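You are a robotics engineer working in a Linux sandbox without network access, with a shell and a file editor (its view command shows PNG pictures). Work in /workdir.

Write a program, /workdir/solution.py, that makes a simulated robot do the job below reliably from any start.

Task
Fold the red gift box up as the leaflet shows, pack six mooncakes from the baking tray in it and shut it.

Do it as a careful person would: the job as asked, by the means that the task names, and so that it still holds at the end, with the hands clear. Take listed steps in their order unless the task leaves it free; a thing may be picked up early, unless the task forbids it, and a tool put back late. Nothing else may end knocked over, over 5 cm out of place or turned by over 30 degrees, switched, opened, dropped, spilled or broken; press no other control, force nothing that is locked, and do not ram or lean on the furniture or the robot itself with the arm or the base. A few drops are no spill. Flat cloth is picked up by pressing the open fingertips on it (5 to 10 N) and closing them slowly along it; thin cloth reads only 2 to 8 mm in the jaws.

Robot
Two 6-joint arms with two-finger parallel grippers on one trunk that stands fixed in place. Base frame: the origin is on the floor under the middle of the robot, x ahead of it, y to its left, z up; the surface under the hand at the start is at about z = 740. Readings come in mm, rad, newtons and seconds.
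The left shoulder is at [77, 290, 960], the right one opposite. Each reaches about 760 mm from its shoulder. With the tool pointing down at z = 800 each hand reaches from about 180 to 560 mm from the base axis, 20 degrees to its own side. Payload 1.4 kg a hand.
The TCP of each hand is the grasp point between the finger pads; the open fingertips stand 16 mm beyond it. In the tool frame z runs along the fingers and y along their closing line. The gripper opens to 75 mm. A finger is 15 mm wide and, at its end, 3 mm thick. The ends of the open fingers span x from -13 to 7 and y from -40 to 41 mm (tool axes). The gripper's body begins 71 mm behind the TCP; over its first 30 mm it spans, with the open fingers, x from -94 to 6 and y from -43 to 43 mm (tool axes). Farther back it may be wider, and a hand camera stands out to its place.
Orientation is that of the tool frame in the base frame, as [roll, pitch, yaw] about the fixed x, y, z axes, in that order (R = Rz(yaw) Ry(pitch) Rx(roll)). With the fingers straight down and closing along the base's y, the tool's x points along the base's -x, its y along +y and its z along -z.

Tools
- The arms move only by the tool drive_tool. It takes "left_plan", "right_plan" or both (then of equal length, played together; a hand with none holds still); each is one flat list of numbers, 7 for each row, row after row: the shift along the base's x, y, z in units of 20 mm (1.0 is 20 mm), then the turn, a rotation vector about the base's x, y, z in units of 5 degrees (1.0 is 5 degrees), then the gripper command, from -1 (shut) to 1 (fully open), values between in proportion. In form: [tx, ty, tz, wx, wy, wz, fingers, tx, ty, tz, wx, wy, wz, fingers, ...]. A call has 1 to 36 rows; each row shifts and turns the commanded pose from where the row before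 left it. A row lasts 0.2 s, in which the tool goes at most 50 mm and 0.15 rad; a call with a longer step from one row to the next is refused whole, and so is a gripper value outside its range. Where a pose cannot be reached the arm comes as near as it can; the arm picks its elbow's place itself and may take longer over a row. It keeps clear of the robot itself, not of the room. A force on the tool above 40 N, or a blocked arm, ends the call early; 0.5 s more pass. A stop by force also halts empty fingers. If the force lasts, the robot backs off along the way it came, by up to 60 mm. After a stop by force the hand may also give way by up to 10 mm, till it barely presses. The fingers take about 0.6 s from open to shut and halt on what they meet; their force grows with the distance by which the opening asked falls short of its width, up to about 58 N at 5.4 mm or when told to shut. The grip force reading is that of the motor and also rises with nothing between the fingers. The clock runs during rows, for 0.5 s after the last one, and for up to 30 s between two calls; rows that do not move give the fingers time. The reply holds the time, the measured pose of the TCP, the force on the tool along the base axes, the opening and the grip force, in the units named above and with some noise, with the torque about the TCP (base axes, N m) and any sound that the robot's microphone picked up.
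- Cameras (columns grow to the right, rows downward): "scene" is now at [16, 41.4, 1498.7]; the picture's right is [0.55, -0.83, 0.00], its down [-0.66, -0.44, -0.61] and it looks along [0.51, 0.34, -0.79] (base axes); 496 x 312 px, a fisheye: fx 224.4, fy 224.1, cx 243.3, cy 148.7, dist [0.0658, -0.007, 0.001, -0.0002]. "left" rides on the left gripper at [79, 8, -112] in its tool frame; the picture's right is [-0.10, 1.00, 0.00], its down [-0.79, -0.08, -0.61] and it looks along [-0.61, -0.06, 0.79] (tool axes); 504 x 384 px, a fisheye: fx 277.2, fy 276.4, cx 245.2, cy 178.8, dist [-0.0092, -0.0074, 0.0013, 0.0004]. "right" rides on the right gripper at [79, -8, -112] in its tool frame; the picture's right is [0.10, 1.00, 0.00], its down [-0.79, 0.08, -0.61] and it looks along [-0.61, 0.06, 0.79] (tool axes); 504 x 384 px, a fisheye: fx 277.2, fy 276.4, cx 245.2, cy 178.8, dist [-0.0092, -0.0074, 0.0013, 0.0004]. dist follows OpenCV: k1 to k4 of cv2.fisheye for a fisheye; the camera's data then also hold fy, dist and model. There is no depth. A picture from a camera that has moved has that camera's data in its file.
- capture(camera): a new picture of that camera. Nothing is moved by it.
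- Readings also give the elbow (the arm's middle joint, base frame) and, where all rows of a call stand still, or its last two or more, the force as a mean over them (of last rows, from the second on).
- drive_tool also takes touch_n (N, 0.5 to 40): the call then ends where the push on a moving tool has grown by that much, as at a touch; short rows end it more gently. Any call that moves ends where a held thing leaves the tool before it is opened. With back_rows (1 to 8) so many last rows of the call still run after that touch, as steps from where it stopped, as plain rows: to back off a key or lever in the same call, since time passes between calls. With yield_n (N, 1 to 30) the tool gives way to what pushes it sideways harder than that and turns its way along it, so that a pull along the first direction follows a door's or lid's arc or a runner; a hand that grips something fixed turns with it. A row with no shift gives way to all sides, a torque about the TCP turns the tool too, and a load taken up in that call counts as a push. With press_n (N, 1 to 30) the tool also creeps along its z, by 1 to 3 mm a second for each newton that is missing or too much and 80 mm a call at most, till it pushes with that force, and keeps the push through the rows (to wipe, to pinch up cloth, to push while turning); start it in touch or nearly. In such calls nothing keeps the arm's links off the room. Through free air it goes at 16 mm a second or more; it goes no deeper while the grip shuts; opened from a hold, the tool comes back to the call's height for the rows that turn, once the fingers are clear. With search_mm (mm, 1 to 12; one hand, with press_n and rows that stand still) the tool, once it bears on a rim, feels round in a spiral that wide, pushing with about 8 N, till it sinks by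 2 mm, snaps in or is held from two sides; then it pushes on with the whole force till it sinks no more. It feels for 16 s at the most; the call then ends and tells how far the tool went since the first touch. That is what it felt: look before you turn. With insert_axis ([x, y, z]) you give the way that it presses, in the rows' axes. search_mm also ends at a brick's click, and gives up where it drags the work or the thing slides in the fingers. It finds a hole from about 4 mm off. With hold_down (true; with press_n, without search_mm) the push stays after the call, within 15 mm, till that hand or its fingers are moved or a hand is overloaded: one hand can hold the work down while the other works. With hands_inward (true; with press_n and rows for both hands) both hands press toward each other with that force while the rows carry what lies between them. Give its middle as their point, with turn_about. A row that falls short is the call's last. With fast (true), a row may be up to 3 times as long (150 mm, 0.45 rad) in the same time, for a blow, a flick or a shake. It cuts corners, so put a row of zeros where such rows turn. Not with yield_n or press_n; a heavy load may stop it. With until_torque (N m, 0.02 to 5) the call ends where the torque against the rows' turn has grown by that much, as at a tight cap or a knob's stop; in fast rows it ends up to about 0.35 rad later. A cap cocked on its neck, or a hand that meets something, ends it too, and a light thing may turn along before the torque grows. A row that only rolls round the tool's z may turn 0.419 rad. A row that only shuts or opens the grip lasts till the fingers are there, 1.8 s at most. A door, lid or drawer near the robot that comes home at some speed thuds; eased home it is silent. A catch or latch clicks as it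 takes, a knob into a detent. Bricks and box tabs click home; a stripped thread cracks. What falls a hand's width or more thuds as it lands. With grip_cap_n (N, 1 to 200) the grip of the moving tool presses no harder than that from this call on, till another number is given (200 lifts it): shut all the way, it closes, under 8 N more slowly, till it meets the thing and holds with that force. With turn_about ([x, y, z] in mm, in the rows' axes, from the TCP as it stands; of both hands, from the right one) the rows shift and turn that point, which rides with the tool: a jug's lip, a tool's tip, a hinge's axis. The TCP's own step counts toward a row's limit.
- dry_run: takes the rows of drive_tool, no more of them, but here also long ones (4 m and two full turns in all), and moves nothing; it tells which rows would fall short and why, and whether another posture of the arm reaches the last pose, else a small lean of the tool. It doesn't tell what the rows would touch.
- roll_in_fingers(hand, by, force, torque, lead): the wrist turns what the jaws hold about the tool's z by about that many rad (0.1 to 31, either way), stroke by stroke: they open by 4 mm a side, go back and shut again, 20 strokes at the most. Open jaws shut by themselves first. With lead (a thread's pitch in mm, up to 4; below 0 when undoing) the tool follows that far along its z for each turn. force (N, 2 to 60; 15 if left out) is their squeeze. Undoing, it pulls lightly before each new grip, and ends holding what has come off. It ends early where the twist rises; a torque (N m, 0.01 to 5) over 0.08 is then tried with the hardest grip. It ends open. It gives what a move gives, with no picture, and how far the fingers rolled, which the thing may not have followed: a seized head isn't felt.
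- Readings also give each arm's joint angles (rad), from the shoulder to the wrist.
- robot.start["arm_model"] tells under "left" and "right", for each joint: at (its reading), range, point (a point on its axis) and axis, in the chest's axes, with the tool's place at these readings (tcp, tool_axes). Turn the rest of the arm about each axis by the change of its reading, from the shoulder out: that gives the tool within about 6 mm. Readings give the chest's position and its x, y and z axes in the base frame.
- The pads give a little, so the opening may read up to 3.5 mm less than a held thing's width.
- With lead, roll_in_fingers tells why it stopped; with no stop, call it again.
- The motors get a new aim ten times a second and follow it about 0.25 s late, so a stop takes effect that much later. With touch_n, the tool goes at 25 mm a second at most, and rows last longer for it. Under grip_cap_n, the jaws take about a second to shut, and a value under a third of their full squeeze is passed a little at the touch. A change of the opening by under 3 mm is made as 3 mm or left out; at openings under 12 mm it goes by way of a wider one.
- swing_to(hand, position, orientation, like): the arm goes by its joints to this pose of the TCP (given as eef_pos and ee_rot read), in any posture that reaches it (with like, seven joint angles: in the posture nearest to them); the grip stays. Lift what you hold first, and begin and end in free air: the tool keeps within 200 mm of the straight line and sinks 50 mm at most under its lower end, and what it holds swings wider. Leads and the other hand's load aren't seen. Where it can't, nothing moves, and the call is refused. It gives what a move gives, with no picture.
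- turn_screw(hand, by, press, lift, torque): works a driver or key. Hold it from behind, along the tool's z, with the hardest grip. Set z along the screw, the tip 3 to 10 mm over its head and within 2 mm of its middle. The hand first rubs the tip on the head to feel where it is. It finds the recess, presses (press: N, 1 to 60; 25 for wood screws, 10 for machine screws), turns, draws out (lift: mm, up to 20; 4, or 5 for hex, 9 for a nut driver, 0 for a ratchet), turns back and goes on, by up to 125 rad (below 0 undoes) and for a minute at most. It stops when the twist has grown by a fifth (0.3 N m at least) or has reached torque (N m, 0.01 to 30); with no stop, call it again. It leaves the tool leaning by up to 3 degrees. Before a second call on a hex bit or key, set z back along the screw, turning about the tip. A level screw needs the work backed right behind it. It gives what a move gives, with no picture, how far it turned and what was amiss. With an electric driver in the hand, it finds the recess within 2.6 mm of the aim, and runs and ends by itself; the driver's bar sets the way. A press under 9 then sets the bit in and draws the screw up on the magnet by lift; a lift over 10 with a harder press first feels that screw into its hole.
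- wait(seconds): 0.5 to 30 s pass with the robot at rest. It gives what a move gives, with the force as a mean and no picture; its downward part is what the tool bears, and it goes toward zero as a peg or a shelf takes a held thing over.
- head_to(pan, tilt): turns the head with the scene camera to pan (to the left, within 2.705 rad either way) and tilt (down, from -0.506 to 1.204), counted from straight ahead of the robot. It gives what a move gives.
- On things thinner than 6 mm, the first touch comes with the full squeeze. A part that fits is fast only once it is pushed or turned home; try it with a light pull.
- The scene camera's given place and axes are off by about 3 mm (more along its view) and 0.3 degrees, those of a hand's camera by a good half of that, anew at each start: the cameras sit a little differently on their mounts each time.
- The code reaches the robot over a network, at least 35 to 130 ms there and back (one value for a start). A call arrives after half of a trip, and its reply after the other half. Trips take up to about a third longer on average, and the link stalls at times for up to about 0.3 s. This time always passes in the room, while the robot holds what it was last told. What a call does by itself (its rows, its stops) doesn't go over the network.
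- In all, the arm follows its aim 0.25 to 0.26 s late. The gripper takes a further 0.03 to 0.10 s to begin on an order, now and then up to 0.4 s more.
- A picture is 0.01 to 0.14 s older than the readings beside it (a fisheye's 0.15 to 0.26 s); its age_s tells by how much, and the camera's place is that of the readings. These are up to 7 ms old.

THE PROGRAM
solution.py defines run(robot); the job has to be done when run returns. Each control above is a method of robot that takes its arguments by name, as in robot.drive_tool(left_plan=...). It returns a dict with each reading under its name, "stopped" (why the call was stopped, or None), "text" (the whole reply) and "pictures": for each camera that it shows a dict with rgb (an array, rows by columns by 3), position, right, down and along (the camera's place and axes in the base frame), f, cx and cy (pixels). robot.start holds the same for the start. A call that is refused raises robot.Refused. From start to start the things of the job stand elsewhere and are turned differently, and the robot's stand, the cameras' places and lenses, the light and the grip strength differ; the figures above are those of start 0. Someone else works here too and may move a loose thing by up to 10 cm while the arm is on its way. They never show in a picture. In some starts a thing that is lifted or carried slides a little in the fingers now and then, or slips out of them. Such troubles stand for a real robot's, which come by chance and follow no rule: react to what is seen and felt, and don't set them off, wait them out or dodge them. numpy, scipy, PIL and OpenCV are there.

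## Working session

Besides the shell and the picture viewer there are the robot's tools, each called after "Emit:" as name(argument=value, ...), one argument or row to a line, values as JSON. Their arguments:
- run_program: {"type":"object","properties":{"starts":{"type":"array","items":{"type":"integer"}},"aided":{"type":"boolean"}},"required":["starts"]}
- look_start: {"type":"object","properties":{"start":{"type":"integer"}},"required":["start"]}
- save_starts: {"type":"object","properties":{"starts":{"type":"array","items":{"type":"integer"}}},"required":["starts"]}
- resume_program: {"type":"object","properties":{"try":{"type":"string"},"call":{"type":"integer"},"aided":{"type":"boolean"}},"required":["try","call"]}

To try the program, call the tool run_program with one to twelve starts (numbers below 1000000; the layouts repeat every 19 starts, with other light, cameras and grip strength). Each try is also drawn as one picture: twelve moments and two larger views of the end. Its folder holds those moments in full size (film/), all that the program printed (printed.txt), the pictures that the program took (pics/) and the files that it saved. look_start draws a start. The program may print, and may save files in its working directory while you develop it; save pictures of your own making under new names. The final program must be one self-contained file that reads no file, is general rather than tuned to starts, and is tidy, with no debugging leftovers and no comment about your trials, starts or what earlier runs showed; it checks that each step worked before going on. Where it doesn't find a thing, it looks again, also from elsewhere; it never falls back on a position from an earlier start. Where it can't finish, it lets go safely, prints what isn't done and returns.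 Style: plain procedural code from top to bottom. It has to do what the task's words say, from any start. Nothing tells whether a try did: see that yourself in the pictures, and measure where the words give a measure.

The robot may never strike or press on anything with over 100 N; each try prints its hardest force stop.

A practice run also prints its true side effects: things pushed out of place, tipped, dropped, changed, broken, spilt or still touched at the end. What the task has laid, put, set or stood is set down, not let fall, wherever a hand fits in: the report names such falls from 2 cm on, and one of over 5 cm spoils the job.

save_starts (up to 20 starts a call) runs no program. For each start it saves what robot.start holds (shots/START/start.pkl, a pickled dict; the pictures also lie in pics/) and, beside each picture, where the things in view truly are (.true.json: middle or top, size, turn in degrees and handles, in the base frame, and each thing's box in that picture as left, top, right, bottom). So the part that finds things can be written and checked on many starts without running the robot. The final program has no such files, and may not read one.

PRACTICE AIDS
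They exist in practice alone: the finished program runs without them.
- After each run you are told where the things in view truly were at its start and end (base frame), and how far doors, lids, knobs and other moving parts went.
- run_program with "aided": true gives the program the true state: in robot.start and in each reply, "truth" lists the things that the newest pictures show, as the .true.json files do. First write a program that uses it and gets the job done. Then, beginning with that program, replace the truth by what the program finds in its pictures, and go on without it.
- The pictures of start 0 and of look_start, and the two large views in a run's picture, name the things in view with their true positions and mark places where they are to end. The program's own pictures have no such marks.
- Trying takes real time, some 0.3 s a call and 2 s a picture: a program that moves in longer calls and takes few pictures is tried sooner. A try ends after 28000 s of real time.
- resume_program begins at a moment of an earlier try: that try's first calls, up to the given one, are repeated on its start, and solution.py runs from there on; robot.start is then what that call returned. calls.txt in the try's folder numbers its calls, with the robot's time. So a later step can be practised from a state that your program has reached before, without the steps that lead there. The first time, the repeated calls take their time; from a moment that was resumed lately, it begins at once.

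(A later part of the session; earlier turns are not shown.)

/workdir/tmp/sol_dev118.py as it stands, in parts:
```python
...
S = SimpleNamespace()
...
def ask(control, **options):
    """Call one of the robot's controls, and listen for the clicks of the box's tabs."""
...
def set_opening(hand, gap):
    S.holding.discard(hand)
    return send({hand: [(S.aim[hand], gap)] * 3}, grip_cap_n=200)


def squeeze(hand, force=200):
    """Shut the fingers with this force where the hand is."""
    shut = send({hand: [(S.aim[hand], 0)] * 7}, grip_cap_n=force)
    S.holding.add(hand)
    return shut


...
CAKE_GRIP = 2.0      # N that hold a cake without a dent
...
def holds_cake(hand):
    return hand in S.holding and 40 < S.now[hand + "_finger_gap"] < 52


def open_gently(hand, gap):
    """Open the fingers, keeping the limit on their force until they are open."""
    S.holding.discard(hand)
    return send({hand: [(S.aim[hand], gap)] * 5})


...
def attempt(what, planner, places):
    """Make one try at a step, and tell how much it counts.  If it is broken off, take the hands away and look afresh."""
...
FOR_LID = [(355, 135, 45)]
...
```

```bash
cd /workdir/src; cat p8_top.py
```

```text
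# ---------------------------------------------------------------- packing

def plan_cake(name, slot):
    choices, touched = [], ("table", name, "tray", "floor")
    feet = (S.cakes[name], opening_for(name)), (carry(box_pose(), (*slot, CARD)), 55)
    for lean in range(-32, 49, 8):
        rots = np.array([turn(Z, yaw) @ turn(Y, -lean) @ DOWN for yaw in range(0, 360, 10)])
        for hand in HANDS:
            ends = [fitting(hand, over_cake(rots, foot, gap), touched) for foot, gap in feet]
            firsts, seconds = (index[np.argsort(tight + np.abs(q[:, 4] - 45) / 20)[:3]] for index, _, tight, _, q in ends)
            choices += [((lean / 16) ** 2, partial(cake_path, name, slot, rots[a], rots[b])) for a in firsts for b in seconds]
    cost, hand, stroke, _ = choose(choices, touched)
    return planned(cost, partial(pack_cake, hand, stroke, name, slot))


def plan_packing(cakes=None, budget=None):
    """The first step of a way to fill the slots in their order: cakes that are astray in the box come first, then the
    farthest ones.  A cake that no hand can carry to a slot in one go is set down in the box's middle on its way."""
    known, packed, budget = S.cakes, S.packed, budget or [40]
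    cakes, box, chance = known if cakes is None else cakes, box_pose(), np.random.default_rng(S.setbacks)
    spots = {name: carry(inverse(box), foot)[:2] for name, foot in cakes.items()}
    order = sorted(cakes, key=lambda name: chance.uniform(0, 150 * max(S.setbacks - 1, 0)) - np.linalg.norm(spots[name]))
    astray = [name for name in order if in_box(cakes[name])]

    def free(slot, name=None):
        return all(np.linalg.norm(np.subtract(slot, spot)) > 50 for spot in packed + [spots[each] for each in spots if each != name])
    open_places = [slot for slot in SLOTS if free(slot)][:1] + [WAYSIDE] * (free(WAYSIDE) and not astray)
    moves = [(name, slot) for slot in SLOTS for name in astray if free(slot, name)]
    moves += [(name, slot) for slot in open_places for name in order if name not in astray]
    nearly = [name for name in astray if cdist([spots[name]], SLOTS).min() < 18]
    best = planned(150, partial(leave_cake, nearly[0])) if nearly else planned(np.inf if cakes else 0)
    for name, slot in moves:
        if best.cost < 100 or budget[0] <= 0:
            break
        budget[0] -= 1
        note_cakes(cakes)
        step = plan_cake(name, slot)
        if np.isfinite(step.cost):
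            left = {each: carry(box, (*slot, CARD)) if each == name else foot for each, foot in cakes.items() if each != name or slot == WAYSIDE}
            S.packed = packed + [slot] * (slot != WAYSIDE)
            step.cost = max(step.cost + 5 * (slot == WAYSIDE), min(plan_packing(left, budget).cost, 100 * len(left)))
            S.packed, best = packed, min(best, step, key=lambda each: each.cost)
    note_cakes(known)
    return best


def leave_cake(name):
    """Count a cake as packed that stands a little off its slot, where no hand can take it again."""
    S.packed = S.packed + [tuple(carry(inverse(box_pose()), S.cakes[name])[:2])]
    note_cakes({each: foot for each, foot in S.cakes.items() if each != name})


def put_back(hand, path):
    """Carry a cake back along its way and set it down where it was taken."""
    reached = min(range(2, len(path) - 2), key=lambda i: np.linalg.norm(difference(path[i].tool, tool_pose(hand))))
    go(hand, *[step_to(shifted(point.tool, 20 * Z), speed=70) for point in path[reached:2:-1]], step_to(path[2].tool, speed=50))
    open_gently(hand, 62)


def check_packed(view):
    """A cake that is seen off its slot still counts as packed if it leaves room for the others and for the lid's flaps."""
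    open_slots = [slot for slot in SLOTS if all(np.linalg.norm(np.subtract(slot, spot)) > 30 for spot in S.packed)]
    for foot in find_cakes(view):
        spot = carry(inverse(box_pose()), foot)[:2]
        if in_box(foot): log('   in box', spot)  #D
        others = [slot for slot in S.packed if not 9 < np.linalg.norm(spot - slot) < 30]
        harmless = spot[0] > -36 and abs(spot[1]) < 67 and all(np.linalg.norm(spot - slot) > 51 for slot in open_slots)
        S.packed = others + [tuple(spot)] * bool(harmless and len(others) < len(S.packed))


def still_there(view, name):
    """Where a picture shows a cake.  Break off if that is not where it was."""
    seen = min(loose_cakes(view), key=lambda foot: np.linalg.norm(foot - S.cakes[name]), default=np.inf)
    log('   cake off by', seen - S.cakes[name])  #D
    if np.linalg.norm(seen - S.cakes[name]) > 12:
        raise Interrupted("the cake has moved")
    return seen


def pack_cake(hand, stroke, name, slot):
    """Look for the cake from above it and from close by, take it, look at the box from above that, and set the cake down."""
    work_on(())
    approach(hand, stroke)
    S.cakes[name], shape = still_there(S.view, name), shape_with({})
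    path = stroke()
    must_follow(hand, path[:2])
    if S.setbacks < 3:
        still_there(take_picture(hand), name)
    try:
        must_follow(hand, path[2:-5])
        box_may_have_moved(2)
        glance(hand)
        check_unchanged(shape)
        must_follow(hand, stroke()[-5:])
    except Interrupted:
        if holds_cake(hand):
            put_back(hand, path)
        raise
    S.packed += [slot] * (slot != WAYSIDE)
    box_may_have_moved(2)
    check_packed(glance(hand))
    go_to_rest(hand)
    find_box()
    find_loose_cakes()


# ---------------------------------------------------------------- shutting

LID = ("back", "lid", "flap")
LID_TOUCHED = ("table", "flap", "lid", "top", "inner", "front")
FOLDING_FLAP = "folding the flap"


def lid_is_in():
    return min(bends()["back"], bends()["lid"]) > 70


def plan_shutting():
    """One hand swings the lid up, and then props the back wall, while the other tucks the flap in."""
    start = [bends()[name] for name in LID]
    tucks = [((pitch / 20) ** 2, partial(tuck_path, 0, turn(X, pitch) @ pointing(-Z, flip * X), start)) for pitch in range(-40, 41, 10) for flip in (1, -1)]
    ends = {partial(lambda tuck: tuck()[5:], tuck): (cost, tuck) for cost, tuck in tucks if any(review(h, tuck(), LID_TOUCHED) for h in HANDS)}
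    cost, hand, end, prop = choose([(cost, end) for end, (cost, _) in ends.items()], LID_TOUCHED, props(0, start[2]), ("table", *PANELS))
    waiting = hand and review(hand, ends[end][1]()[:3], LID_TOUCHED)
    if not waiting:
        return planned(np.inf)
    best = (np.inf, None)
    for more, swing in steered(partial(swing_path, 60 * S.arm[other(hand)].side, start), LID_TOUCHED):
        work, last = (review(other(hand), part, LID_TOUCHED) for part in (swing(), swing()[-4:]))
        if work:
            best = min(best, (more + work.penalty + crowding(last.spheres, [s[-1:] for s in waiting.spheres]), swing), key=lambda b: b[0])
    return planned((cost + best[0]) / 2, partial(shut_lid, hand, best[1], ends[end][1], prop))


def shut_lid(hand, swing, tuck, prop):
    """Swing the lid up and tuck it in.  If that is broken off, the creases spring back by about half."""
    work_on(("lid", "flap"))
    path, start = approach(other(hand), swing)[:-2], {name: bends()[name] for name in LID}
    S.guesses = [start] + [{**start, "back": 50, "lid": lid} for lid in (20, 35, 48)]
    try:
        must_follow(other(hand), path)
        expect(path[-1].angles, 5)
        box_may_have_moved(3)
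        tuck_lid(hand, tuck, prop)
    except Interrupted:
        clear_hands()
        expect({**start, "back": 50, "lid": max(start["lid"], 0.65 * bends()["lid"])}, 4)
        raise
    shaken({"lid": 90}, LID_TOUCHED)
    find_box()
    confirm()


def tuck_lid(hand, tuck, prop):
    helper = other(hand)
    path = approach(hand, tuck, leeway=25)[:3]
    must_follow(hand, path)
    go(helper, step_to(shifted(S.goal[helper].tool, 50 * Z)))
    expect(path[-1].angles, 5)
    go_to_rest(helper)
    must_follow(hand, tuck()[3:6])
    expect(tuck()[5].angles, 5)
    box_may_have_moved(3)
    propping = approach(helper, prop, leeway=25)
    must_follow(helper, propping)
    redo(FOLDING_FLAP)
    must_follow(hand, tuck()[6:])
    expect(tuck()[-1].angles, 5)
    back_out(helper, propping)
    go_to_rest(hand)
    go_to_rest(helper)


def plan_pat():
    return plan([(abs(v) / 20 + (lean / 14) ** 2, partial(pat_path, v, turn(turn(Z, way)[0], lean) @ turn(Z, spin) @ DOWN))
                 for v in (0, -30, 30) for lean in (0, 14, 28) for way in range(0, 360, 60) for spin in range(0, 360, 45)], LID_TOUCHED)


# ---------------------------------------------------------------- the job

# Places of the box (x, y, yaw) at which the arms are at ease with each part of the job.
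FOR_SIDES = [(390, 150, 10), (390, 190, 35)]
FOR_EARS = {"back": [(360, 125, 0), (380, 180, 35)], "front": [(400, 130, 5), (405, 180, 35)]}
FOR_FRONT = [(405, 170, 35), (450, 130, 10)]
FOR_WINGS = {"left": [(345, 120, 0), (360, 190, 20), (380, 240, -5)], "right": [(345, 120, 0), (300, 200, 0), (290, 270, 0)]}
FOR_BACK = [(375, 160, 30), (360, 120, 0)]
FOR_LID = [(355, 135, 45)]
MOST_TRIES = 10


def survey():
    """Find the blank, the leaflet and the cakes, and learn how the hands' readings are off."""
    move({hand: [step_to(RESTS[hand], 75, speed=200)] for hand in HANDS})
    gaze(*GAZE)
    expect(search_box(take_picture("scene")), 12)
    find_box()
    views = [S.view]
    find_loose_cakes()
    look("left")
    foot = find_leaflet(views + [S.view])
    if foot is None:
        gaze(0.9, 0.9)
        foot = find_leaflet(views + [S.view, take_picture("scene")])
        gaze(*GAZE)
    if foot is not None:
        note_leaflet(foot)
    note_table(*under_things())
    for hand in HANDS:
        first = inspect(hand, box_pose()[:3, 3], 110)
        inspect(hand, box_pose()[:3, 3], 75, first)
        go_to_rest(hand)
    find_box()


def job_step(what, planner, places, measure=lambda: 0, wanted=1, least=0, patience=2):
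    """A step is done when its measure has the wanted value.  Once it had that, or after so many tries, the least will do."""
    return SimpleNamespace(what=what, planner=planner, places=places, measure=measure, wanted=wanted, least=least, patience=patience)


def angle_of(*creases):
    return lambda: sum(bends()[name] for name in creases)


def lid_off_table():
    """The back wall's angle, which matters while a finger has yet to get under a wing."""
    return bends()["back"] if min(bends()[name + " wing"] for name in SIDES) < 20 else np.inf


def job_steps():
    """The steps of the job in their order."""
    left_side = partial(plan_ahead, ({}, partial(plan_side_lift, "left")), ({"left side": 12}, partial(plan_side_sweep, "left")))
    steps = [job_step("making room for the left side", left_side, FOR_SIDES, patience=1)]
    for name in SIDES:
        steps += [job_step(f"starting the {name} side", partial(plan_side_lift, name), FOR_SIDES, angle_of(name + " side"), 7, 5),
                  job_step(f"folding the {name} side up", partial(plan_side_sweep, name), FOR_SIDES, angle_of(name + " side"), 82, 62)]
    steps += [job_step(f"folding the {name} {end} ear in", partial(plan_ear, name, end), FOR_EARS[end], angle_of(f"{name} {end} ear"), 68, 55, 3)
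              for end in ("back", "front") for name in SIDES]
    steps += [job_step("starting the front wall", partial(plan_tilt, "front", (68, 60)), FOR_FRONT, angle_of("front"), 16, 12),
              job_step("rolling the front wall over the ears", plan_front_roll, FOR_FRONT, angle_of("front"), 78, 78),
              job_step("pressing the tabs home", plan_front_press, FOR_FRONT, lambda: S.clicks, 2, 0, 5),
              job_step("starting the back wall", partial(plan_tilt, "back", (66, 58, 50, 42)), FOR_BACK, lid_off_table, 5, 3, 3)]
    for name in SIDES:
        steps += [job_step(f"starting the {name} wing", partial(plan_wing_start, name), FOR_WINGS[name], angle_of(name + " wing"), 25, 20),
                  job_step(f"folding the {name} wing", partial(plan_wing_sweep, name), FOR_WINGS[name], angle_of(name + " wing"), 90, 75, 3)]
    steps += [job_step("raising the back wall", plan_back, FOR_BACK, lambda: np.inf if S.packed else angle_of("back", "lid")(), 26, 20, 3),
              job_step(FOLDING_FLAP, plan_flap, FOR_LID, lambda: np.inf if lid_is_in() else bends()["flap"], np.inf, 30, 1),
              job_step("making room for the cakes", partial(plan_ahead, ({}, plan_shutting), ({}, plan_packing)), FOR_LID, patience=1)]
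    steps += [job_step(f"packing mooncake {count}", plan_packing, FOR_LID, lambda: len(S.packed), count, count) for count in range(1, CAKES + 1)]
    return steps + [job_step("shutting the lid", plan_shutting, FOR_LID, lid_is_in, 1, 1),
                    job_step("pressing the lid down", plan_pat, FOR_LID, angle_of("back", "lid"), np.inf, 168, 1)]


def redo(what):
    """Count a step as not yet tried."""
    S.finished.discard(what)
    S.tries[what] = 0


def first_undone(steps):
    """The first step that is not done as the box now is."""
    for step in steps:
        content = step.what in S.finished or S.tries[step.what] >= step.patience
        if step.measure() < (step.least if content else step.wanted):
            return step
        if step.what not in S.finished: S.finished.add(step.what); checkpoint(step.what)  #D
        S.finished.add(step.what)
    return None


def work_through(steps):
    """Do the steps, going back to an earlier one whenever its work has come undone."""
    while step := first_undone(steps):
        S.setbacks = int(np.ceil(S.tries[step.what]))
        if S.tries[step.what] >= MOST_TRIES:
            raise Failed(f"{step.what} did not work")
        if step.what == STOP_AT: return  #D
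        S.clicks *= int(bends()["front"] > 70)
        S.refusals *= S.setbacks > 0
        S.tries[step.what] += attempt(step.what, step.planner, step.places)


def run(robot):
    begin(robot)
    steps = job_steps()
    try:
        survey()
        work_through(steps)
        print("The box is folded, packed with six mooncakes and shut.")
    except (Failed, Interrupted) as trouble:
        clear_hands()
        print(f"Stopped: {trouble}.  Not done:", ", ".join(step.what for step in steps[steps.index(first_undone(steps) or steps[-1]):]))
```

```bash
cd /workdir/src; grep -n "cake\|CAKE" p6_strokes.py | head -50; sed -n '/^CAKE_GRIP/,/^def swing_path/p' p6_strokes.py | head -120; sed -n '/^def squeeze/,/^$/p' p*.py; sed -n '/^def open_gently/,/^$/p' p*.py
```

```text
406:CAKE_GRIP = 2.0      # N that hold a cake without a dent
410:def over_cake(rot, foot, gap, up=0, **more):
411:    """A waypoint with the fingers round a cake that stands on this point (base frame), or so far above that."""
418:    return 58 if in_box(S.cakes[name]) else 66
421:def cake_path(name, slot, first, second):
422:    """Take a cake with the first orientation and set it into a slot of the box with the second."""
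423:    start, end, gap = S.cakes[name], carry(box_pose(), (*slot, CARD)), opening_for(name)
424:    swing, way, carried = to_rotvec(second @ first.T), np.linalg.norm(end - start), partial(over_cake, gap=None, held=CAKE_WIDTH)
425:    path = [over_cake(first, start, gap + 6, 75), over_cake(first, start, gap, 32, speed=80, then=settle),
426:            over_cake(first, start, gap, speed=50, then=take_cake), carried(first, start, up=38, speed=70)]
431:    return path + [carried(second, end, up=60), carried(second, end, up=30, speed=60), carried(second, end, speed=35, then=release_cake),
432:                   over_cake(second, end, 55, 30, speed=60, held=0), over_cake(second, end, 55, 80)]
435:def take_cake(hand):
436:    """Close gently on a cake, and tell whether it is between the fingers."""
437:    if set_opening(hand, 54) and squeeze(hand, CAKE_GRIP) and holds_cake(hand):
443:def holds_cake(hand):
453:def release_cake(hand):
455:    return holds_cake(hand) and open_gently(hand, 55)
CAKE_GRIP = 2.0      # N that hold a cake without a dent
SLOTS, WAYSIDE = [(-26, 57), (34, 57), (-26, -57), (34, 0), (34, -57), (-26, 0)], (18, 0)


def over_cake(rot, foot, gap, up=0, **more):
    """A waypoint with the fingers round a cake that stands on this point (base frame), or so far above that."""
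    tool = np.tile(np.eye(4), (*rot.shape[:-2], 1, 1))
    tool[..., :3, :3], tool[..., :3, 3] = rot, foot + (15 + up) * Z - 10 * rot[..., 2]
    return step_to(tool, gap, **more)


def opening_for(name):
    return 58 if in_box(S.cakes[name]) else 66


def cake_path(name, slot, first, second):
    """Take a cake with the first orientation and set it into a slot of the box with the second."""
    start, end, gap = S.cakes[name], carry(box_pose(), (*slot, CARD)), opening_for(name)
    swing, way, carried = to_rotvec(second @ first.T), np.linalg.norm(end - start), partial(over_cake, gap=None, held=CAKE_WIDTH)
    path = [over_cake(first, start, gap + 6, 75), over_cake(first, start, gap, 32, speed=80, then=settle),
            over_cake(first, start, gap, speed=50, then=take_cake), carried(first, start, up=38, speed=70)]
    for t in np.linspace(0, 1, 7)[1:]:
        foot = start + t * (end - start)
        outside = np.max(np.abs(carry(inverse(box_pose()), foot)[:2]) - (80, 103))
        path.append(carried(from_rotvec(t * swing) @ first, foot, up=38 if outside > 35 + way / 6 else 64, speed=130))
    return path + [carried(second, end, up=60), carried(second, end, up=30, speed=60), carried(second, end, speed=35, then=release_cake),
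                   over_cake(second, end, 55, 30, speed=60, held=0), over_cake(second, end, 55, 80)]


def take_cake(hand):
    """Close gently on a cake, and tell whether it is between the fingers."""
    if set_opening(hand, 54) and squeeze(hand, CAKE_GRIP) and holds_cake(hand):
        return True
    open_gently(hand, 62)
    return False


def holds_cake(hand):
    return hand in S.holding and 40 < S.now[hand + "_finger_gap"] < 52


def open_gently(hand, gap):
    """Open the fingers, keeping the limit on their force until they are open."""
    S.holding.discard(hand)
    return send({hand: [(S.aim[hand], gap)] * 5})


def release_cake(hand):
    settle(hand)
    return holds_cake(hand) and open_gently(hand, 55)


PROPPED = 67      # the lid's angle at which the back wall is propped and the flap is pushed in


def swing_path(v, start, rots):
def squeeze_home(hand):
    """Squeeze the double wall, off the floor, until its two layers meet; between squeezes the fingers slide deeper.
    Tells whether they did, and were not a single layer."""
    goal, last = S.goal[hand], np.inf
    for more in (3, 6, 9, 9, 9):
        if tip_in_box(hand)[2] < 15:
            go(hand, step_to(shifted(goal.tool, 2 * Z), speed=60))
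        squeeze(hand)
        gap = S.now[hand + "_finger_gap"]
        if gap < 5:
            break
        if gap < 10.5 or 13.5 > gap > last - 0.7:
            box_may_have_moved(5)
            learn(lambda: tip_in_box(hand)[0] + 73, 1.5)
            return draw_tabs_in(hand)
        last = gap
        set_opening(hand, gap + 9)
        go(hand, step_to(goal.tool, push=goal.push - more * Z, speed=60))
    return False

def squeeze(hand, force=200):
    """Shut the fingers with this force where the hand is."""
    shut = send({hand: [(S.aim[hand], 0)] * 7}, grip_cap_n=force)
    S.holding.add(hand)
    return shut

def open_gently(hand, gap):
    """Open the fingers, keeping the limit on their force until they are open."""
    S.holding.discard(hand)
    return send({hand: [(S.aim[hand], gap)] * 5})
```

```bash
cd /workdir/src; cat p7_steps.py | sed -n 1,260p
```

```text
# ---------------------------------------------------------------- making a stroke

def go_to_rest(hand):
    if np.linalg.norm(difference(tool_pose(hand), RESTS[hand])) > 25:
        travel(hand, RESTS[hand], 75)
        recall_aim(hand)


def retreat(hand):
    """Let go, draw the fingers back and take the hand to its rest."""
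    tool = tool_pose(hand)
    if hand in S.holding or S.now[hand + "_grip_force"] > 2 and S.now[hand + "_finger_gap"] > 1.5:
        set_opening(hand, min(S.now[hand + "_finger_gap"] + 12, 75))
    if room_from_things(arm_now(hand)[0], {}, ())[0] < 30:
        go(hand, step_to(tool, speed=60), step_to(shifted(tool, 15 * Z - 55 * tool[:3, 2]), speed=70))
    go_to_rest(hand)


GAZE = (0.35, 1.1)


def gaze(pan, tilt):
    if S.gaze != (pan, tilt):
        act("head_to", pan=pan, tilt=tilt)
        S.gaze = pan, tilt


def find_box():
    """With the hands at rest, see where the box is and how it stands; if need be, with the head turned."""
    for pan, tilt in (GAZE, (0.7, 1.0), (0.0, 1.0), GAZE):
        gaze(pan, tilt)
        if look("scene") > 0.7:
            return gaze(*GAZE)
    raise Failed("the box is not to be seen")


def glance(hand):
    """Look with a hand's camera and, if that leaves doubt, with the head's.  Returns the hand's picture."""
    agreement, view = look(hand), S.view
    if agreement < 0.8:
        look("scene")
    return view


def inspect(hand, target, away, unlike=None):
    """Look at a point with a hand's camera, from a pose that suits the arm and differs from an earlier one."""
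    tools = np.tile(np.eye(4), (len(ROTATIONS), 1, 1))
    tools[:, :3, :3], tools[:, :3, 3] = ROTATIONS, target - ROTATIONS @ (-0.45 * away, 0, away)
    index, own, tight, _, q = fitting(hand, step_to(tools, 75), ())
    if not len(index):
        return None
    pick = index[np.argmin(own + 4 * tight + np.abs(q[:, 5]) / 10 + (0 if unlike is None else np.abs(TURNS[unlike, index] - 55) / 3))]
    travel(hand, tools[pick], 75)
    glance(hand)
    return pick


def loose_cakes(view):
    """The cakes in a picture that are not packed ones."""
    box = inverse(box_pose())
    return [foot for foot in find_cakes(view) if all(np.linalg.norm(carry(box, foot)[:2] - spot) > 38 for spot in S.packed)]


def note_loose_cakes(cakes):
    note_cakes({f"cake {i}": foot for i, foot in enumerate(cakes[:CAKES - len(S.packed)])})
    if len(S.cakes) == CAKES and not any(map(in_box, cakes)):
        note_tray(cakes[:CAKES])


def views_from_elsewhere():
    for pan, tilt in ((-0.1, 1.0), (0.5, 0.8)):
        gaze(pan, tilt)
        yield take_picture("scene")
    for hand in HANDS:
        yield take_picture(hand)
    for hand in HANDS:
        inspect(hand, box_pose()[:3, 3], 150)
        go_to_rest(hand)
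        yield S.view


def find_loose_cakes():
    """Find the cakes that are yet to be packed in the last picture; look from elsewhere while some are missing."""
    cakes, views = loose_cakes(S.view), views_from_elsewhere()
    while len(cakes) + len(S.packed) < CAKES and (view := next(views, None)):
        cakes += [foot for foot in loose_cakes(view) if all(np.linalg.norm(foot - known) > 35 for known in cakes)]
    gaze(*GAZE)
    if not cakes and len(S.packed) < CAKES:
        raise Failed("no mooncake is to be seen")
    note_loose_cakes(cakes)


def confirm():
    """Look closely at panels that have moved and were not seen since."""
    for hand in HANDS:
        if S.unseen:
            log('UNSEEN', S.unseen)  #D
            index = list(PANELS).index(min(S.unseen))
            inspect(hand, (placed_panels(S.mean[BOX], S.mean[BENDS])[index] @ PANEL_BLOCKS[index][0])[:3, 3], 110)
            go_to_rest(hand)
    S.unseen = {}


def check_unchanged(shape, leeway=12):
    """Break off if the box's pose and creases are no longer those that a stroke was planned for."""
    change = S.mean[:len(SHAPE)] - shape
    if np.linalg.norm(change[[0, 1, 5]] * (1, 1, 2)) > 12:
        raise Interrupted("the box has moved")
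    unsure = DOUBLE_WALL if bends()["front"] > 78 else ("top",)
    if any(abs(by) > leeway for name, by in zip(CREASES, change[BENDS]) if name in S.worked and name not in unsure):
        raise Interrupted("a panel has moved")


def approach(hand, stroke, looking=True, leeway=12):
    """Take a hand to the start of a stroke and look from there.  Returns the stroke's path as it is after the look."""
    shape = shape_with({})
    travel(hand, stroke()[0].tool, stroke()[0].gap)
    S.view = glance(hand) if looking else S.view
    check_unchanged(shape, leeway)
    if not allowed(hand, stroke()):
        raise Interrupted("the arm cannot follow")
    return stroke()


def must_follow(hand, path):
    if not follow(hand, path):
        raise Interrupted("a stroke was cut short")


def back_out(hand, path):
    """Take a hand back along the path by which it came."""
    go(hand, *[step_to(point.tool, point.gap, speed=80) for point in path[-2::-1]])


def shaken(changes, touched):
    """After a stroke, grow less sure of the box's place and of the creases, most of those that bore the stroke."""
    bearing = [PANELS[name].parent for name in CREASES if name in changes]
    for name, angle in bends().items():
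        doubt(name, 6 if name in bearing else 3 if name in touched or abs(angle) > 5 else 0)
    box_may_have_moved(4)
    to_be_seen(changes)


def work_on(creases):
    """Note the creases that a stroke bends, and those that bear it.  Only these are expected to be found changed."""
    S.worked = {name for crease in CREASES if crease in creases for name in (crease, PANELS[crease].parent)}


def carry_out(hand, stroke, hold, touched):
    """Make a stroke while the other hand holds the box, if it takes that; take the hands away and see what came of it."""
    before, held, changes = bends(), {}, {}
    work_on(stroke()[-1].angles)
    try:
        if hold:
            holding = approach(other(hand), hold)
            held = holding[-1].angles
            must_follow(other(hand), holding)
            expect(held, 2)
            box_may_have_moved(3)
        path = approach(hand, stroke, "back" not in held)
        changes = {name: value for name, value in path[-1].angles.items() if name not in held}
        S.guesses = [changes]
        must_follow(hand, path)
        expect(changes, 8)
        S.guesses = [{name: before[name] for name in changes if name in CREASES}]
    finally:
        expect({name: before[name] for name in held}, 4)
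        shaken(changes, touched)
    if hold:
        back_out(other(hand), holding)
    close_up = take_picture(hand)
    go_to_rest(hand)
    go_to_rest(other(hand))
    find_box()
    cakes = loose_cakes(S.view)
    if len(cakes) + len(S.packed) >= CAKES:
        note_loose_cakes(cakes)
    recognise(close_up)
    confirm()


NO_WAY = "no pose of the hands fits"


def no_way():
    raise Interrupted(NO_WAY)


def planned(cost, make=no_way):
    """A plan: what it costs, and the function that carries it out."""
    return SimpleNamespace(cost=cost, make=make if np.isfinite(cost) else no_way)


def plan(choices, touched, hold_choices=None, hands=HANDS):
    """The cost of the best way to make a stroke, and a function that makes it."""
    cost, hand, stroke, hold = choose(choices, ("table", *touched), hold_choices, hands=hands)
    return planned(cost, partial(carry_out, hand, stroke, hold, touched))


# ---------------------------------------------------------------- folding

def plan_side_lift(name):
    """Hold a side down and tilt the blank up about its crease: by the right rim, or by the left wall once that stands."""
    s = SIDES[name]
    if name == "left":
        choices = [(abs(u) / 20 + (pitch / 14) ** 2, partial(lift_path, u, turn(X, 11) @ turn(Y, pitch) @ pointing(-Z, flip * Y)))
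                   for u in (0, -45, 45) for pitch in range(-40, 41, 10) for flip in (1, -1)]
    else:
        choices = [(cost + 44 - top, partial(tilt_path, "right side", wall, spot, rot, top, True))
                   for top in (44, 38) for cost, wall, spot, rot in wall_grips(["left side"], range(-36, 37, 12))]
    tight = hits_robot(name + " side", 42)
    return plan([(cost + tight, stroke) for cost, stroke in choices], list(PANELS),
                holds(18, (0, 126 * s), (0, -2 * s), [(u, 126 * s) for u in (0, -35, 35)]))


def plan_side_sweep(name):
    """A side that lies low is first raised with little overlap.  Its ears end up bent a little outward."""
    s, crease = SIDES[name], name + " side"
    pushes = [((np.clip(1.05 * bends()[crease] - 2, 5, 14), 14), 65, 29, 4, 0)] * int(bends()[crease] < 25) + [((15, 15), 158, 88, 8, 14)]
    ears = {ear: -18 for ear in with_children(crease)[1:] if abs(bends()[ear]) < 20}
    choices = [(cost + abs(u) / 20, stroke) for u in (0, -45, 45)
               for cost, stroke in steered(partial(sweep_path, crease, (u, s * 151.2), -s * Y, pushes, False, ears), ("table", *with_children(crease)))]
    return plan(choices, with_children(crease), holds(20, (0, -66 * s), (0, 2 * s)))


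def plan_ear(name, end):
    """A back ear is best pushed by the hand of its own side.  The other hand tends to wedge it on the back wall."""
    s, crease = SIDES[name], f"{name} {end} ear"
    e, top, seconds, awkward = (-1, 144, 3, 0) if end == "front" else (1, 152, 2, 40)
    stroke = partial(sweep_path, crease, (e * 123, s * 143), -s * Y, [((34, 28), top, 0.57 * top, 10, seconds)], True, {})
    choices, hold_choices = steered(stroke, ("table", "floor", crease, end)), holds(14, (0, -66 * s)) + [(cost + 6, hold) for cost, hold in clamps(8)]
    plans = [plan([(cost + awkward * (hand != name), path) for cost, path in choices], ["floor", crease, end], hold_choices, [hand]) for hand in HANDS]
    return min(plans, key=lambda each: each.cost)


def plan_tilt(crease, tops):
    walls = [wall for wall in standing_walls() if wall != "front" and not S.packed]
    costs = {top: (tops[0] - top) / 2 + hits_robot(crease, top) for top in tops}
    return plan([(cost / 2 + costs[top], partial(tilt_path, crease, wall, spot, rot, top))
                 for top in tops for cost, wall, spot, rot in wall_grips(walls, range(-56, 57, 7))], [*walls, "floor"])


def astride_front(path, places):
    """Ways to take a path with the fingers on both sides of the front wall, best at the first of these places."""
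    return [(abs(v - places[0]) / 30 + (pitch / 14) ** 2 + ((lean - 2) / 3) ** 2, partial(path, v, turn(Y, -lean) @ turn(X, pitch) @ pointing(-Z, flip * X)))
            for v in places for pitch in range(-36, 37, 12) for lean in (4, 0, -4) for flip in (1, -1)]


FRONT_TOUCHED = [*with_children("front"), "left front ear", "right front ear", "floor"]


def plan_front_roll():
    half_rolled = bends()["top"] + bends()["inner"] > 68
    return plan(astride_front(relock_path if half_rolled else lock_path, (0, -28, 28)), FRONT_TOUCHED, clamps(12))


def plan_front_press():
    """Press on the locked wall over one tab, and the next time over the other."""
    return plan(astride_front(press_path, np.array([55, 40, 20]) * (-1) ** S.setbacks), FRONT_TOUCHED)
```

```bash
cd /workdir/src; grep -n "^def " p4_vision.py; sed -n '/^def project/,/^def /p' p4_vision.py | head -30;  sed -n '/^def at_pixels/,/^def /p' p4_vision.py; sed -n '/^def cake_scores/,/^def find_leaflet/p' p4_vision.py; cat /workdir/tmp/t9.py
```

```text
4:def project(view, points):
13:def camera_pose(view, mean):
22:def fill_hull(mask, view, corners):
31:def robot_mask(view):
49:def take_picture(name):
64:def with_colours(view):
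77:def edge_samples():
95:def placed_panels(box, angles):
100:def box_silhouette(view, panels):
112:def at_pixels(image, pixels, order=0, outside=0):
116:def on_panels(places, local):
121:def in_sight(view, panels, points):
130:def bordered(panels, points):
137:def edge_points(view, panels, card=None):
162:def find_lines(view, pixels, normals, reach):
174:def find_edges(view, pixels, normals, reach):
191:def fit_box(view):
229:def accept(fit):
235:def finger_rims(gap):
247:def fit_fingers(view):
269:def search_box(view):
289:def misfit(view, shape):
301:def suppose(view, belief, changes):
313:def sightings(fit, panels):
318:def rim_points(panels):
322:def other_angles(view, fit):
333:def to_be_seen(changes):
342:def recognise(view):
374:def look(name):
385:def cake_scores(view, orange, feet):
396:def find_cakes(view):
414:def leaflet_place(across, up):
426:def find_leaflet(views):
447:def note_leaflet(foot):
452:def note_tray(cakes):
459:def note_cakes(cakes):
def project(view, points):
    """Pixels of base-frame points in a fisheye picture."""
    q = (np.asarray(points, float) - view.pose[:3, 3]) @ view.pose[:3, :3]
    r = np.hypot(q[..., 0], q[..., 1]) + 1e-9
    a = np.arctan2(r, q[..., 2])
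    d = a * np.polyval([*view.dist[::-1], 1], np.minimum(a, 1.6) ** 2) / r
    return view.centre + view.focal * q[..., :2] * d[..., None]


def camera_pose(view, mean):
def at_pixels(image, pixels, order=0, outside=0):
    return map_coordinates(image, [pixels[..., 1], pixels[..., 0]], order=order, cval=outside)


def on_panels(places, local):
def cake_scores(view, orange, feet):
    """How well the orange pixels show the outline of a cake that stands on each of these points."""
    ring = feet[:, None] + 24 * AROUND
    far = ((ring - view.pose[:3, 3]) * AROUND).sum(-1) > 0
    inner, outer, top = (at_pixels(orange, project(view, feet[:, None] + radius * AROUND + height * Z), 1, np.nan)
                         for radius, height in ((19, CAKE_HEIGHT * far[..., None]), (28, CAKE_HEIGHT * far[..., None]), (12, CAKE_HEIGHT)))
    edge = inner * (1 - outer)
    seen = np.isfinite(edge).sum(1)
    return np.where(seen > 14, np.nansum(edge, 1) / (seen + 1) * np.nan_to_num(top, nan=0.8).mean(1) ** 2, 0)


def find_cakes(view):
    """The points on which mooncakes stand."""
    r, g, b = np.moveaxis(view.smooth, 2, 0)
    hue = (g - b) / (r - b + 1e-3)
    warm = (r - b > 0.4 * r + 4) & (hue > 0.24)
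    yellow = cv2.blur((warm & (hue > 0.63)).astype(np.float32), (7, 7)) > 0.5
    orange = np.where(view.hidden, np.nan, warm).astype(np.float32)
    feet = np.mgrid[130:800:5, -450:550:5, TABLE + 3.5:TABLE + 4].reshape(3, -1).T
    feet = feet[at_pixels(orange * ~yellow, project(view, feet + CAKE_HEIGHT * Z)) == 1]
    scores, cakes = cake_scores(view, orange, feet), []
    while len(feet) and scores.max() > 0.4:
        near = feet[scores.argmax()] + np.mgrid[-7:8, -7:8, 0:1].reshape(3, -1).T
        weights = cake_scores(view, orange, near)
        cakes.append(np.average(near, 0, np.maximum(weights - 0.85 * weights.max(), 0)))
        scores[np.linalg.norm(feet - cakes[-1], axis=1) < 42] = 0
    return cakes


def leaflet_place(across, up):
    """A point of the leaflet, which leans back on its foot, in the frame of that foot."""
    return np.array([across, 0.45 * up - 96, 0.89 * up])


DRAWINGS = [(w, h) for w in (-150, -50, 50, 150) for h in (142, 230)] + [(-102, 48), (102, 48)]
INKED = [leaflet_place(w + a, h + b) for w, h in DRAWINGS for a, b in ((-20, -6), (20, 6), (0, 14), (0, -14))]
PLAIN = ([leaflet_place(w, h) for w in range(-200, 201, 50) for h in (98, 186, 280)]
         + [leaflet_place(w, h) for w in range(-200, 201, 100) for h in (120, 165, 210, 255)]
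         + [leaflet_place(w, h) for w in (-185, -20, 20, 185) for h in (25, 65)])


def find_leaflet(views):
exec(open('/workdir/tmp/off.py').read().replace('/workdir/solution.py','/workdir/tmp/sol_dev118.py'))
import re, inspect as I
src=open('/workdir/tmp/sol_dev118.py').read()
body=src[src.index('def plan_packing('):src.index('def leave_cake')]
def over(name,cakes,end):
    way=np.linspace(cakes[name],end,20)
    return sum(cdist([f],way).min()<50 for n,f in cakes.items() if n!=name)
body2=body.replace('plan_packing','plan_packing2').replace("for name in order if name not in astray]","for name in sorted(order,key=lambda n:over(n,cakes,carry(box,(*slot,CARD)))>0) if name not in astray]")
exec(body2)
for d in sys.argv[1:]:
    L=open(f'/workdir/runs/{d}/log.txt').read()
    m=re.search(r'DONE making room for the cakes call (\d+)',L)
    out=[]
    for P in (plan_packing,plan_packing2):
        load(f'{d}/state_{m[1]}'); S.setbacks=0; seq=[]; t=time.time()
        for k in range(9):
            if not S.cakes: break
            b=[40]; p=P(None,b)
            if not np.isfinite(p.cost) or p.make.func is not pack_cake: seq.append('X'); break
            hand,stroke,name,slot=p.make.args; end=carry(box_pose(),(*slot,CARD))
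            r=stroke.args[2]; lean=np.degrees(np.arctan2(r[2,0],-r[2,2]))
            seq.append(f"{hand[0]}{lean:.0f}{'W'*(slot==WAYSIDE)}{'!'*over(name,S.cakes,end)}"+(f'[{p.cost:.0f},{40-b[0]}]' if k==0 else ''))
            if slot==WAYSIDE: note_cakes({**S.cakes,name:end})
            else: S.packed=S.packed+[slot]; note_cakes({n:f for n,f in S.cakes.items() if n!=name})
        out.append(' '.join(seq))
    print(d[4:],int(d.split('start')[1])%19,' || '.join(out),flush=True)
```

```bash
cd /workdir; cat > tmp/exp.py <<'EOF'
def cakes_true():
    r = ask('capture', camera='scene')
    return [(*np.round(t['centre']).astype(int).tolist(), t['tilt']) for t in r['truth'] if t['name'] == 'mooncake']
S.setbacks = 0
def take_cake(hand):
    if set_opening(hand, 54) and squeeze(hand, CAKE_GRIP) and holds_cake(hand):
        print('gap', S.now[hand + '_finger_gap'], S.now[hand + '_grip_force'])
        squeeze(hand, 4.5)
        print('gap', S.now[hand + '_finger_gap'], S.now[hand + '_grip_force'])
        return True
    open_gently(hand, 62)
    return False
attempt('cake', plan_packing, FOR_LID)
print(cakes_true())
EOF
cat src/dev.py | head -80
```

```text
# ---------------------------------------------------------------- development only
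import pickle, os, time, traceback
np.set_printoptions(precision=1, suppress=True, linewidth=220)
LOG = open('log.txt', 'w')
TRUE_NAMES = {'front wall': 'front', 'wall top': 'top', 'inner wall': 'inner', 'back wall': 'back', 'lid': 'lid', 'left lid wing': 'left wing', 'right lid wing': 'right wing'}
def log(*a):
    print(*a, file=LOG, flush=True)
def truth(reply=None):
    out = {}
    for t in (reply or S.last).get('truth', []):
        n = t['name']
        if n == 'red gift box': out['box'] = (*t['centre'], t['yaw'] + 90, t['tilt'])
        elif n.startswith('red gift box ') and 'now' in t:
            n = n[13:]; n = TRUE_NAMES.get(n, n)
            out[n if n in CREASES else 'flap'] = t['now']
    return out
def short(n): return ''.join(w[0] for w in n.split()) if ' ' in n else n
def tstr(t=None):
    t = t or truth()
    return ' '.join(f"{short(k)}={np.round(v).astype(int)}" for k, v in t.items() if k == 'box' or abs(v - (S.seen.get(k, 0))) >= 1.5 or (S.goal['left'] and k in S.goal['left'].angles) or (S.goal['right'] and k in S.goal['right'].angles))
S.calls = 0; S.seen = {}; S.stepwise = 0; S.marks = 0; S.last = {}
def notes(a): return [l[:120] for l in a['text'].split('\n') if not l.startswith(('stops so far', 'time', 'left_', 'right_', 'chest', 'head pan', 'left joints', 'right joints')) and l.strip()]
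def trace(kind, a, b):
    if kind == 'drive':
        B = inverse(box_pose())
        for h in b:
            tip = carry(B @ tool_pose(h), TIP * Z); g = S.goal[h]
            e = tip - carry(B @ g.tool, TIP * Z) if g else 0
            log(f"#{S.calls} t={a['time']:.0f} {h[0]} tip", tip, 'e', e, [round(v) for k, v in g.angles.items() if k in CREASES] if g else '', 'F', B[:3, :3] @ a[h + '_contact_force'], 'gap', a[h + '_finger_gap'], a[h + '_grip_force'], a['stopped'] or '', '|', tstr(), notes(a) or '')
    elif kind == 'picture':
        b.call = S.calls; b.truth = truth(a); b.cakes = [(*t['centre'], t['tilt'], t['yaw']) for t in a.get('truth', []) if t['name'] == 'mooncake']
        pickle.dump(({k: v for k, v in vars(b).items() if k not in ('smooth', 'red', 'warm', 'rgb', 'hidden')}, np.packbits(b.hidden), S.mean, S.cov.astype(np.float32), cv2.imencode('.png', b.rgb)[1]), open(f'w{S.calls:03d}_{b.name}.pkl', 'wb'))
    elif kind == 'seen':
        fit, view = a, b; t = view.truth
        im = cv2.resize(view.rgb[:, :, ::-1], None, fx=2, fy=2, interpolation=cv2.INTER_CUBIC)
        cs, _ = cv2.findContours(view.hidden.astype(np.uint8), cv2.RETR_LIST, cv2.CHAIN_APPROX_NONE)
        cv2.drawContours(im, [c * 2 for c in cs], -1, (200, 100, 0), 1)
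        if fit is not None:
            for p, ok in zip(fit.pixels, fit.agree): cv2.circle(im, tuple(np.round(2 * p + .5).astype(int)), 1, (0, 255, 0) if ok else (255, 0, 255), -1)
            off = ' '.join(f'{short(k)}={v:.0f}/{t[k]:.0f}' for k, v in bends().items() if k in t and abs(v - t[k]) > 4)
            log(f"#{view.call} look {view.name} n={len(fit.agree)} ok={fit.agree.mean():.2f} chi={fit.surprise:.0f} mis={misfit(view, S.mean):.0f} box", box_place(), 'err', box_place() - np.array(t['box'])[[0, 1, 3]] if 'box' in t else '', 'OFF ' + off if off else '', '|', tstr(t).partition(']')[2] if t else '')
            if view.name == 'scene': S.seen.update(t)
        cv2.putText(im, f'#{view.call}', (5, 25), 0, .8, (0, 255, 255), 2)
        cv2.imwrite(f'v{view.call:03d}_{view.name}.jpg', im)
def checkpoint(what):
    S.marks += 1
    pickle.dump({k: v for k, v in vars(S).items() if k not in ('robot', 'view', 'blocks', 'goal')}, open(f'state_{S.calls}.pkl', 'wb'))
    log('DONE', what, 'call', S.calls, 't', round(S.now['time']), '|', ' '.join(f'{short(k)}={v:.0f}' for k, v in S.seen.items() if k != 'box' and abs(v) > 2))
def load_state(robot, path):
    S.unseen, S.finished, S.tries, S.guesses, S.holding, S.worked = {}, set(), Counter(), [], set(), set(CREASES); S.refusals = 0; vars(S).update(pickle.load(open(path, 'rb'))); S.robot = robot; S.blocks = {}; S.goal = {h: None for h in HANDS}
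def show(best):
    c,h,st,ho=best
    if h is None: return 'NONE'
    d=lambda r: f"z{np.round(r[:,2],1)}x{np.round(r[:,0],1)}"
    rot=box_pose()[:3,:3].T@st()[2].tool[:3,:3]
    rim=[tuple(map(int,a)) for a in st.args if isinstance(a,tuple) and len(a)==2 and not isinstance(a[0],str)]
    return f"{c:4.0f} {st.func.__name__[:-5]} {h[0]} {rim[0] if rim else ''} {d(rot)}" + (f" hold {ho.args[:1+(ho.func is clamp_path)]} {d(ho.args[1+(ho.func is clamp_path)])}" if ho else '')
_carry_out = carry_out
def carry_out(hand, stroke, hold, touched):
    log('PLAN', show((0, hand, stroke, hold))); _carry_out(hand, stroke, hold, touched)
def peek(cam='scene'):
    ask('capture', camera=cam); log('peek', tstr())
def adopt(robot, path):
    begin(robot); S.gaze = GAZE
    if os.path.exists(path):
        vars(S).update(pickle.load(open(path, 'rb'))); ask('capture', camera='scene'); find_box(); return
    ask('capture', camera='scene'); t = truth()
    log(t); expect({**LOCKED, 'left back ear': 87, 'right back ear': 87, 'left wing': 101, 'right wing': 101, 'back': 30, 'lid': 0, 'flap': 50}, 2); expect(dict(x=t['box'][0], y=t['box'][1], yaw=t['box'][3]), 4)
    S.packed, S.clicks = list(SLOTS), 2
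    find_box(); views = [S.view]; look('left'); foot = find_leaflet(views + [S.view])
    if foot is not None: note_leaflet(foot)
    if not S.packed: find_box(); find_loose_cakes()
    S.table = np.array([[[150, -200]], [[150, 500]], [[600, 500]], [[600, -200]]], np.float32)
    for hand in HANDS:
        first = inspect(hand, box_pose()[:3, 3], 130); inspect(hand, box_pose()[:3, 3], 110, first); go_to_rest(hand)
    find_box()
    pickle.dump({k: vars(S)[k] for k in ('mean', 'cov', 'things', 'table', 'packed', 'clicks', 'cakes')}, open(path, 'wb'))
def run(robot):
    global STOP_AT
```

Emit:
resume_program(
  try="117_start110",
  call=488,
  aided=true,
)

```text
start 110: the program ran to its end; ended at 1272 s after 22 calls; force stops 0; side effects: none; picture: runs/120_start110/film.png
truly, at the start (base frame, mm): red gift box middle [295.0, 119.0, 741.0], turned -39.0 degrees; mooncake middle [490.0, -47.0, 756.0], turned 32.0 degrees; red gift box inside top [296.0, 120.0, 743.0], turned -39.0 degrees; mooncake middle [508.0, -225.0, 756.0], turned 117.0 degrees; mooncake middle [423.0, -89.0, 756.0], turned 49.0 degrees; mooncake middle [465.0, -157.0, 756.0], turned 83.0 degrees; mooncake middle [576.0, -182.0, 756.0], turned 100.0 degrees; mooncake middle [533.0, -114.0, 756.0], turned 66.0 degrees; red gift box back wall middle [359.0, 197.0, 741.0], turned to -0.0 degrees (shut 90.0, open 0.0); red gift box front wall middle [231.0, 40.0, 741.0], turned to -0.0 degrees (shut 90.0, open 0.0); red gift box right side middle [393.0, 39.0, 741.0], turned to 0.0 degrees (shut 90.0, open 0.0); red gift box left side middle [197.0, 198.0, 741.0], turned to 0.0 degrees (shut 90.0, open 0.0); red gift box wall top middle [214.0, 18.0, 741.0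], turned to -0.0 degrees (shut 90.0, open 0.0); red gift box right back ear middle [456.0, 117.0, 741.0], turned to 0.0 degrees (shut 90.0, open 0.0); red gift box left back ear middle [261.0, 276.0, 741.0], turned to 0.0 degrees (shut 90.0, open 0.0); red gift box right front ear middle [328.0, -40.0, 741.0], turned to -0.0 degrees (shut 90.0, open 0.0)
truly, at the end (base frame, mm): red gift box middle [344.0, 103.0, 741.0], turned -37.0 degrees; mooncake middle [283.0, 115.0, 755.0], turned 158.0 degrees; red gift box inside top [345.0, 104.0, 743.0], turned -37.0 degrees; mooncake middle [490.0, -47.0, 756.0], turned 32.0 degrees; mooncake middle [423.0, -90.0, 756.0], turned 49.0 degrees; mooncake middle [465.0, -157.0, 756.0], turned 83.0 degrees; mooncake middle [576.0, -182.0, 756.0], turned 100.0 degrees; mooncake middle [533.0, -115.0, 756.0], turned 66.0 degrees; red gift box left lid wing middle [370.0, 296.0, 824.0], turned to 97.3 degrees (shut 90.0, open 0.0); red gift box lid flap middle [485.0, 293.0, 865.0], turned to 60.4 degrees (shut 90.0, open 0.0); red gift box lid middle [450.0, 246.0, 807.0], turned to -0.6 degrees (shut 90.0, open 0.0); gift box leaflet middle [346.0, 661.0, 873.0], turned -42.0 degrees; red gift box left back ear middle [329.0, 206.0, 766.0], turned to 87.8 degrees (shut 90.0, open 0.0); red gift box left side middle [262.0, 163.0, 766.0], turned to 90.2 degrees (shut 90.0, open 0.0); red gift box back wall middle [402.0, 181.0, 755.0], turned to 33.0 degrees (shut 90.0, open 0.0); baking tray middle [499.0, -136.0, 746.0], turned -148.0 degrees
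truly, parts that move: red gift box back wall turns from 90 (shut) to 0 (open) degrees: -0 at the start, -0 to 33 on the way, 33 at the end; red gift box front wall turns from 90 (shut) to 0 (open) degrees: -0 at the start, -0 to 89.5 on the way, 89.5 at the end; red gift box right side turns from 90 (shut) to 0 (open) degrees: 0 at the start, 0 to 90.1 on the way, 90.1 at the end; red gift box left side turns from 90 (shut) to 0 (open) degrees: 0 at the start, 0 to 90.2 on the way, 90.2 at the end; red gift box wall top turns from 90 (shut) to 0 (open) degrees: -0 at the start, -0 to 81.2 on the way, 81.2 at the end; red gift box right back ear turns from 90 (shut) to 0 (open) degrees: 0 at the start, 0 to 86.2 on the way, 86.2 at the end; red gift box left back ear turns from 90 (shut) to 0 (open) degrees: 0 at the start, 0 to 87.8 on the way, 87.8 at the end; red gift box right front ear turns from 90 (shut) to 0 (open) degrees: -0 at the start, -0 to -0 on the way, -0 at the end
gap 47.3 1.1
gap 46.1 5.0
[(283, 115, 755, 0), (490, -47, 756, 0), (423, -90, 756, 0), (465, -157, 756, 0), (576, -182, 756, 0), (533, -115, 756, 0)]
```

```bash
cd /workdir; sed -i 's/squeeze(hand, 4.5)/squeeze(hand, 2.0)/' tmp/exp.py; grep -n "gap" runs/120_start110/log.txt | cut -c1-150 | tail -14; grep -h "grip_cap\|dent" runs/*/printed.txt 2>/dev/null | head
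```

```text
4:#492 t=1244 r tip [-163.4 -327.8   48.4] e [ 3.5 -2.   3. ] [] F [ 3.4 -4.5  0.1] gap 66.0 0.2  | box=[344 103 741  53   0] rs=90 
5:#493 t=1245 r tip [-169.1 -323.2   43. ] e [-2.2  2.7 -2.4] [] F [ 0.9 -1.4  0.3] gap 66.0 0.0  | box=[344 103 741  53   0] rs=90 
6:#494 t=1246 r tip [-163.6 -329.5   44.7] e [ 3.3 -3.7 -0.7] [] F [ 2.4 -4.1 -1.9] gap 66.0 0.0  | box=[344 103 741  53   0] rs=90 
7:#495 t=1247 r tip [-167.1 -325.7   45.2] e [-0.2  0.2 -0.1] [] F [ 2.9 -4.  -0.5] gap 66.0 0.1  | box=[344 103 741  53   0] rs=90 
9:#497 t=1249 r tip [-165.6 -327.5   16.7] e [ 1.3 -1.6  3.3] [] F [-2.3  1.1  1.8] gap 66.0 0.0  | box=[344 103 741  53   0] rs=90 
10:#498 t=1250 r tip [-166.5 -326.2   14.6] e [ 0.4 -0.3  1.3] [] F [-0.3  1.   0.5] gap 54.1 0.1  | box=[344 103 741  53   0] rs=90 
11:#499 t=1253 r tip [-166.2 -326.3   14.1] e [ 0.7 -0.4  0.8] [] F [ 0.3 -0.9  2.7] gap 47.3 1.1  | box=[344 103 741  53   0] rs=90 
12:#500 t=1255 r tip [-166.2 -326.3   14. ] e [ 0.7 -0.4  0.7] [] F [-0.3 -0.2  1.9] gap 46.1 5.0  | box=[344 103 741  53   0] rs=90 
13:#501 t=1260 r tip [-27.1  56.1  77.3] e [-0.6 -1.8  1.2] [] F [-8.9 -0.1 -0.6] gap 46.1 5.1  | box=[344 103 741  53   0] rs=90 rbe=86 
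15:#503 t=1263 r tip [-24.8  58.2  14.2] e [1.5 0.4 2.2] [] F [ 2.5 -1.1  3.3] gap 46.1 5.1  | box=[344 103 741  53   0] rs=90 rbe=86 
16:#504 t=1264 r tip [-25.1  57.6  13.5] e [ 1.3 -0.2  1.4] [] F [ 4.4 -0.9  2.2] gap 46.1 5.4  | box=[344 103 741  53   0] rs=90 rbe=86 
17:#505 t=1265 r tip [-28.9  57.5   9.7] e [-2.5 -0.3 -2.3] [] F [2.3 0.1 1. ] gap 55.1 0.0  | box=[344 103 741  53   0] rs=90 rbe=86 
18:#506 t=1267 r tip [-27.3  57.3  90.5] e [-0.8 -0.5 -1.5] [] F [ 2.6 -0.5 -0.7] gap 55.1 0.0  | box=[344 103 741  53   0] rs=90 rbe=86 
21:#508 t=1271 r tip [-361.5 -218.   247.3] e [1.4 0.7 2.9] [] F [ 2.2 -1.8  2.3] gap 75.0 0.1  | box=[344 103 741  53   0] 
```

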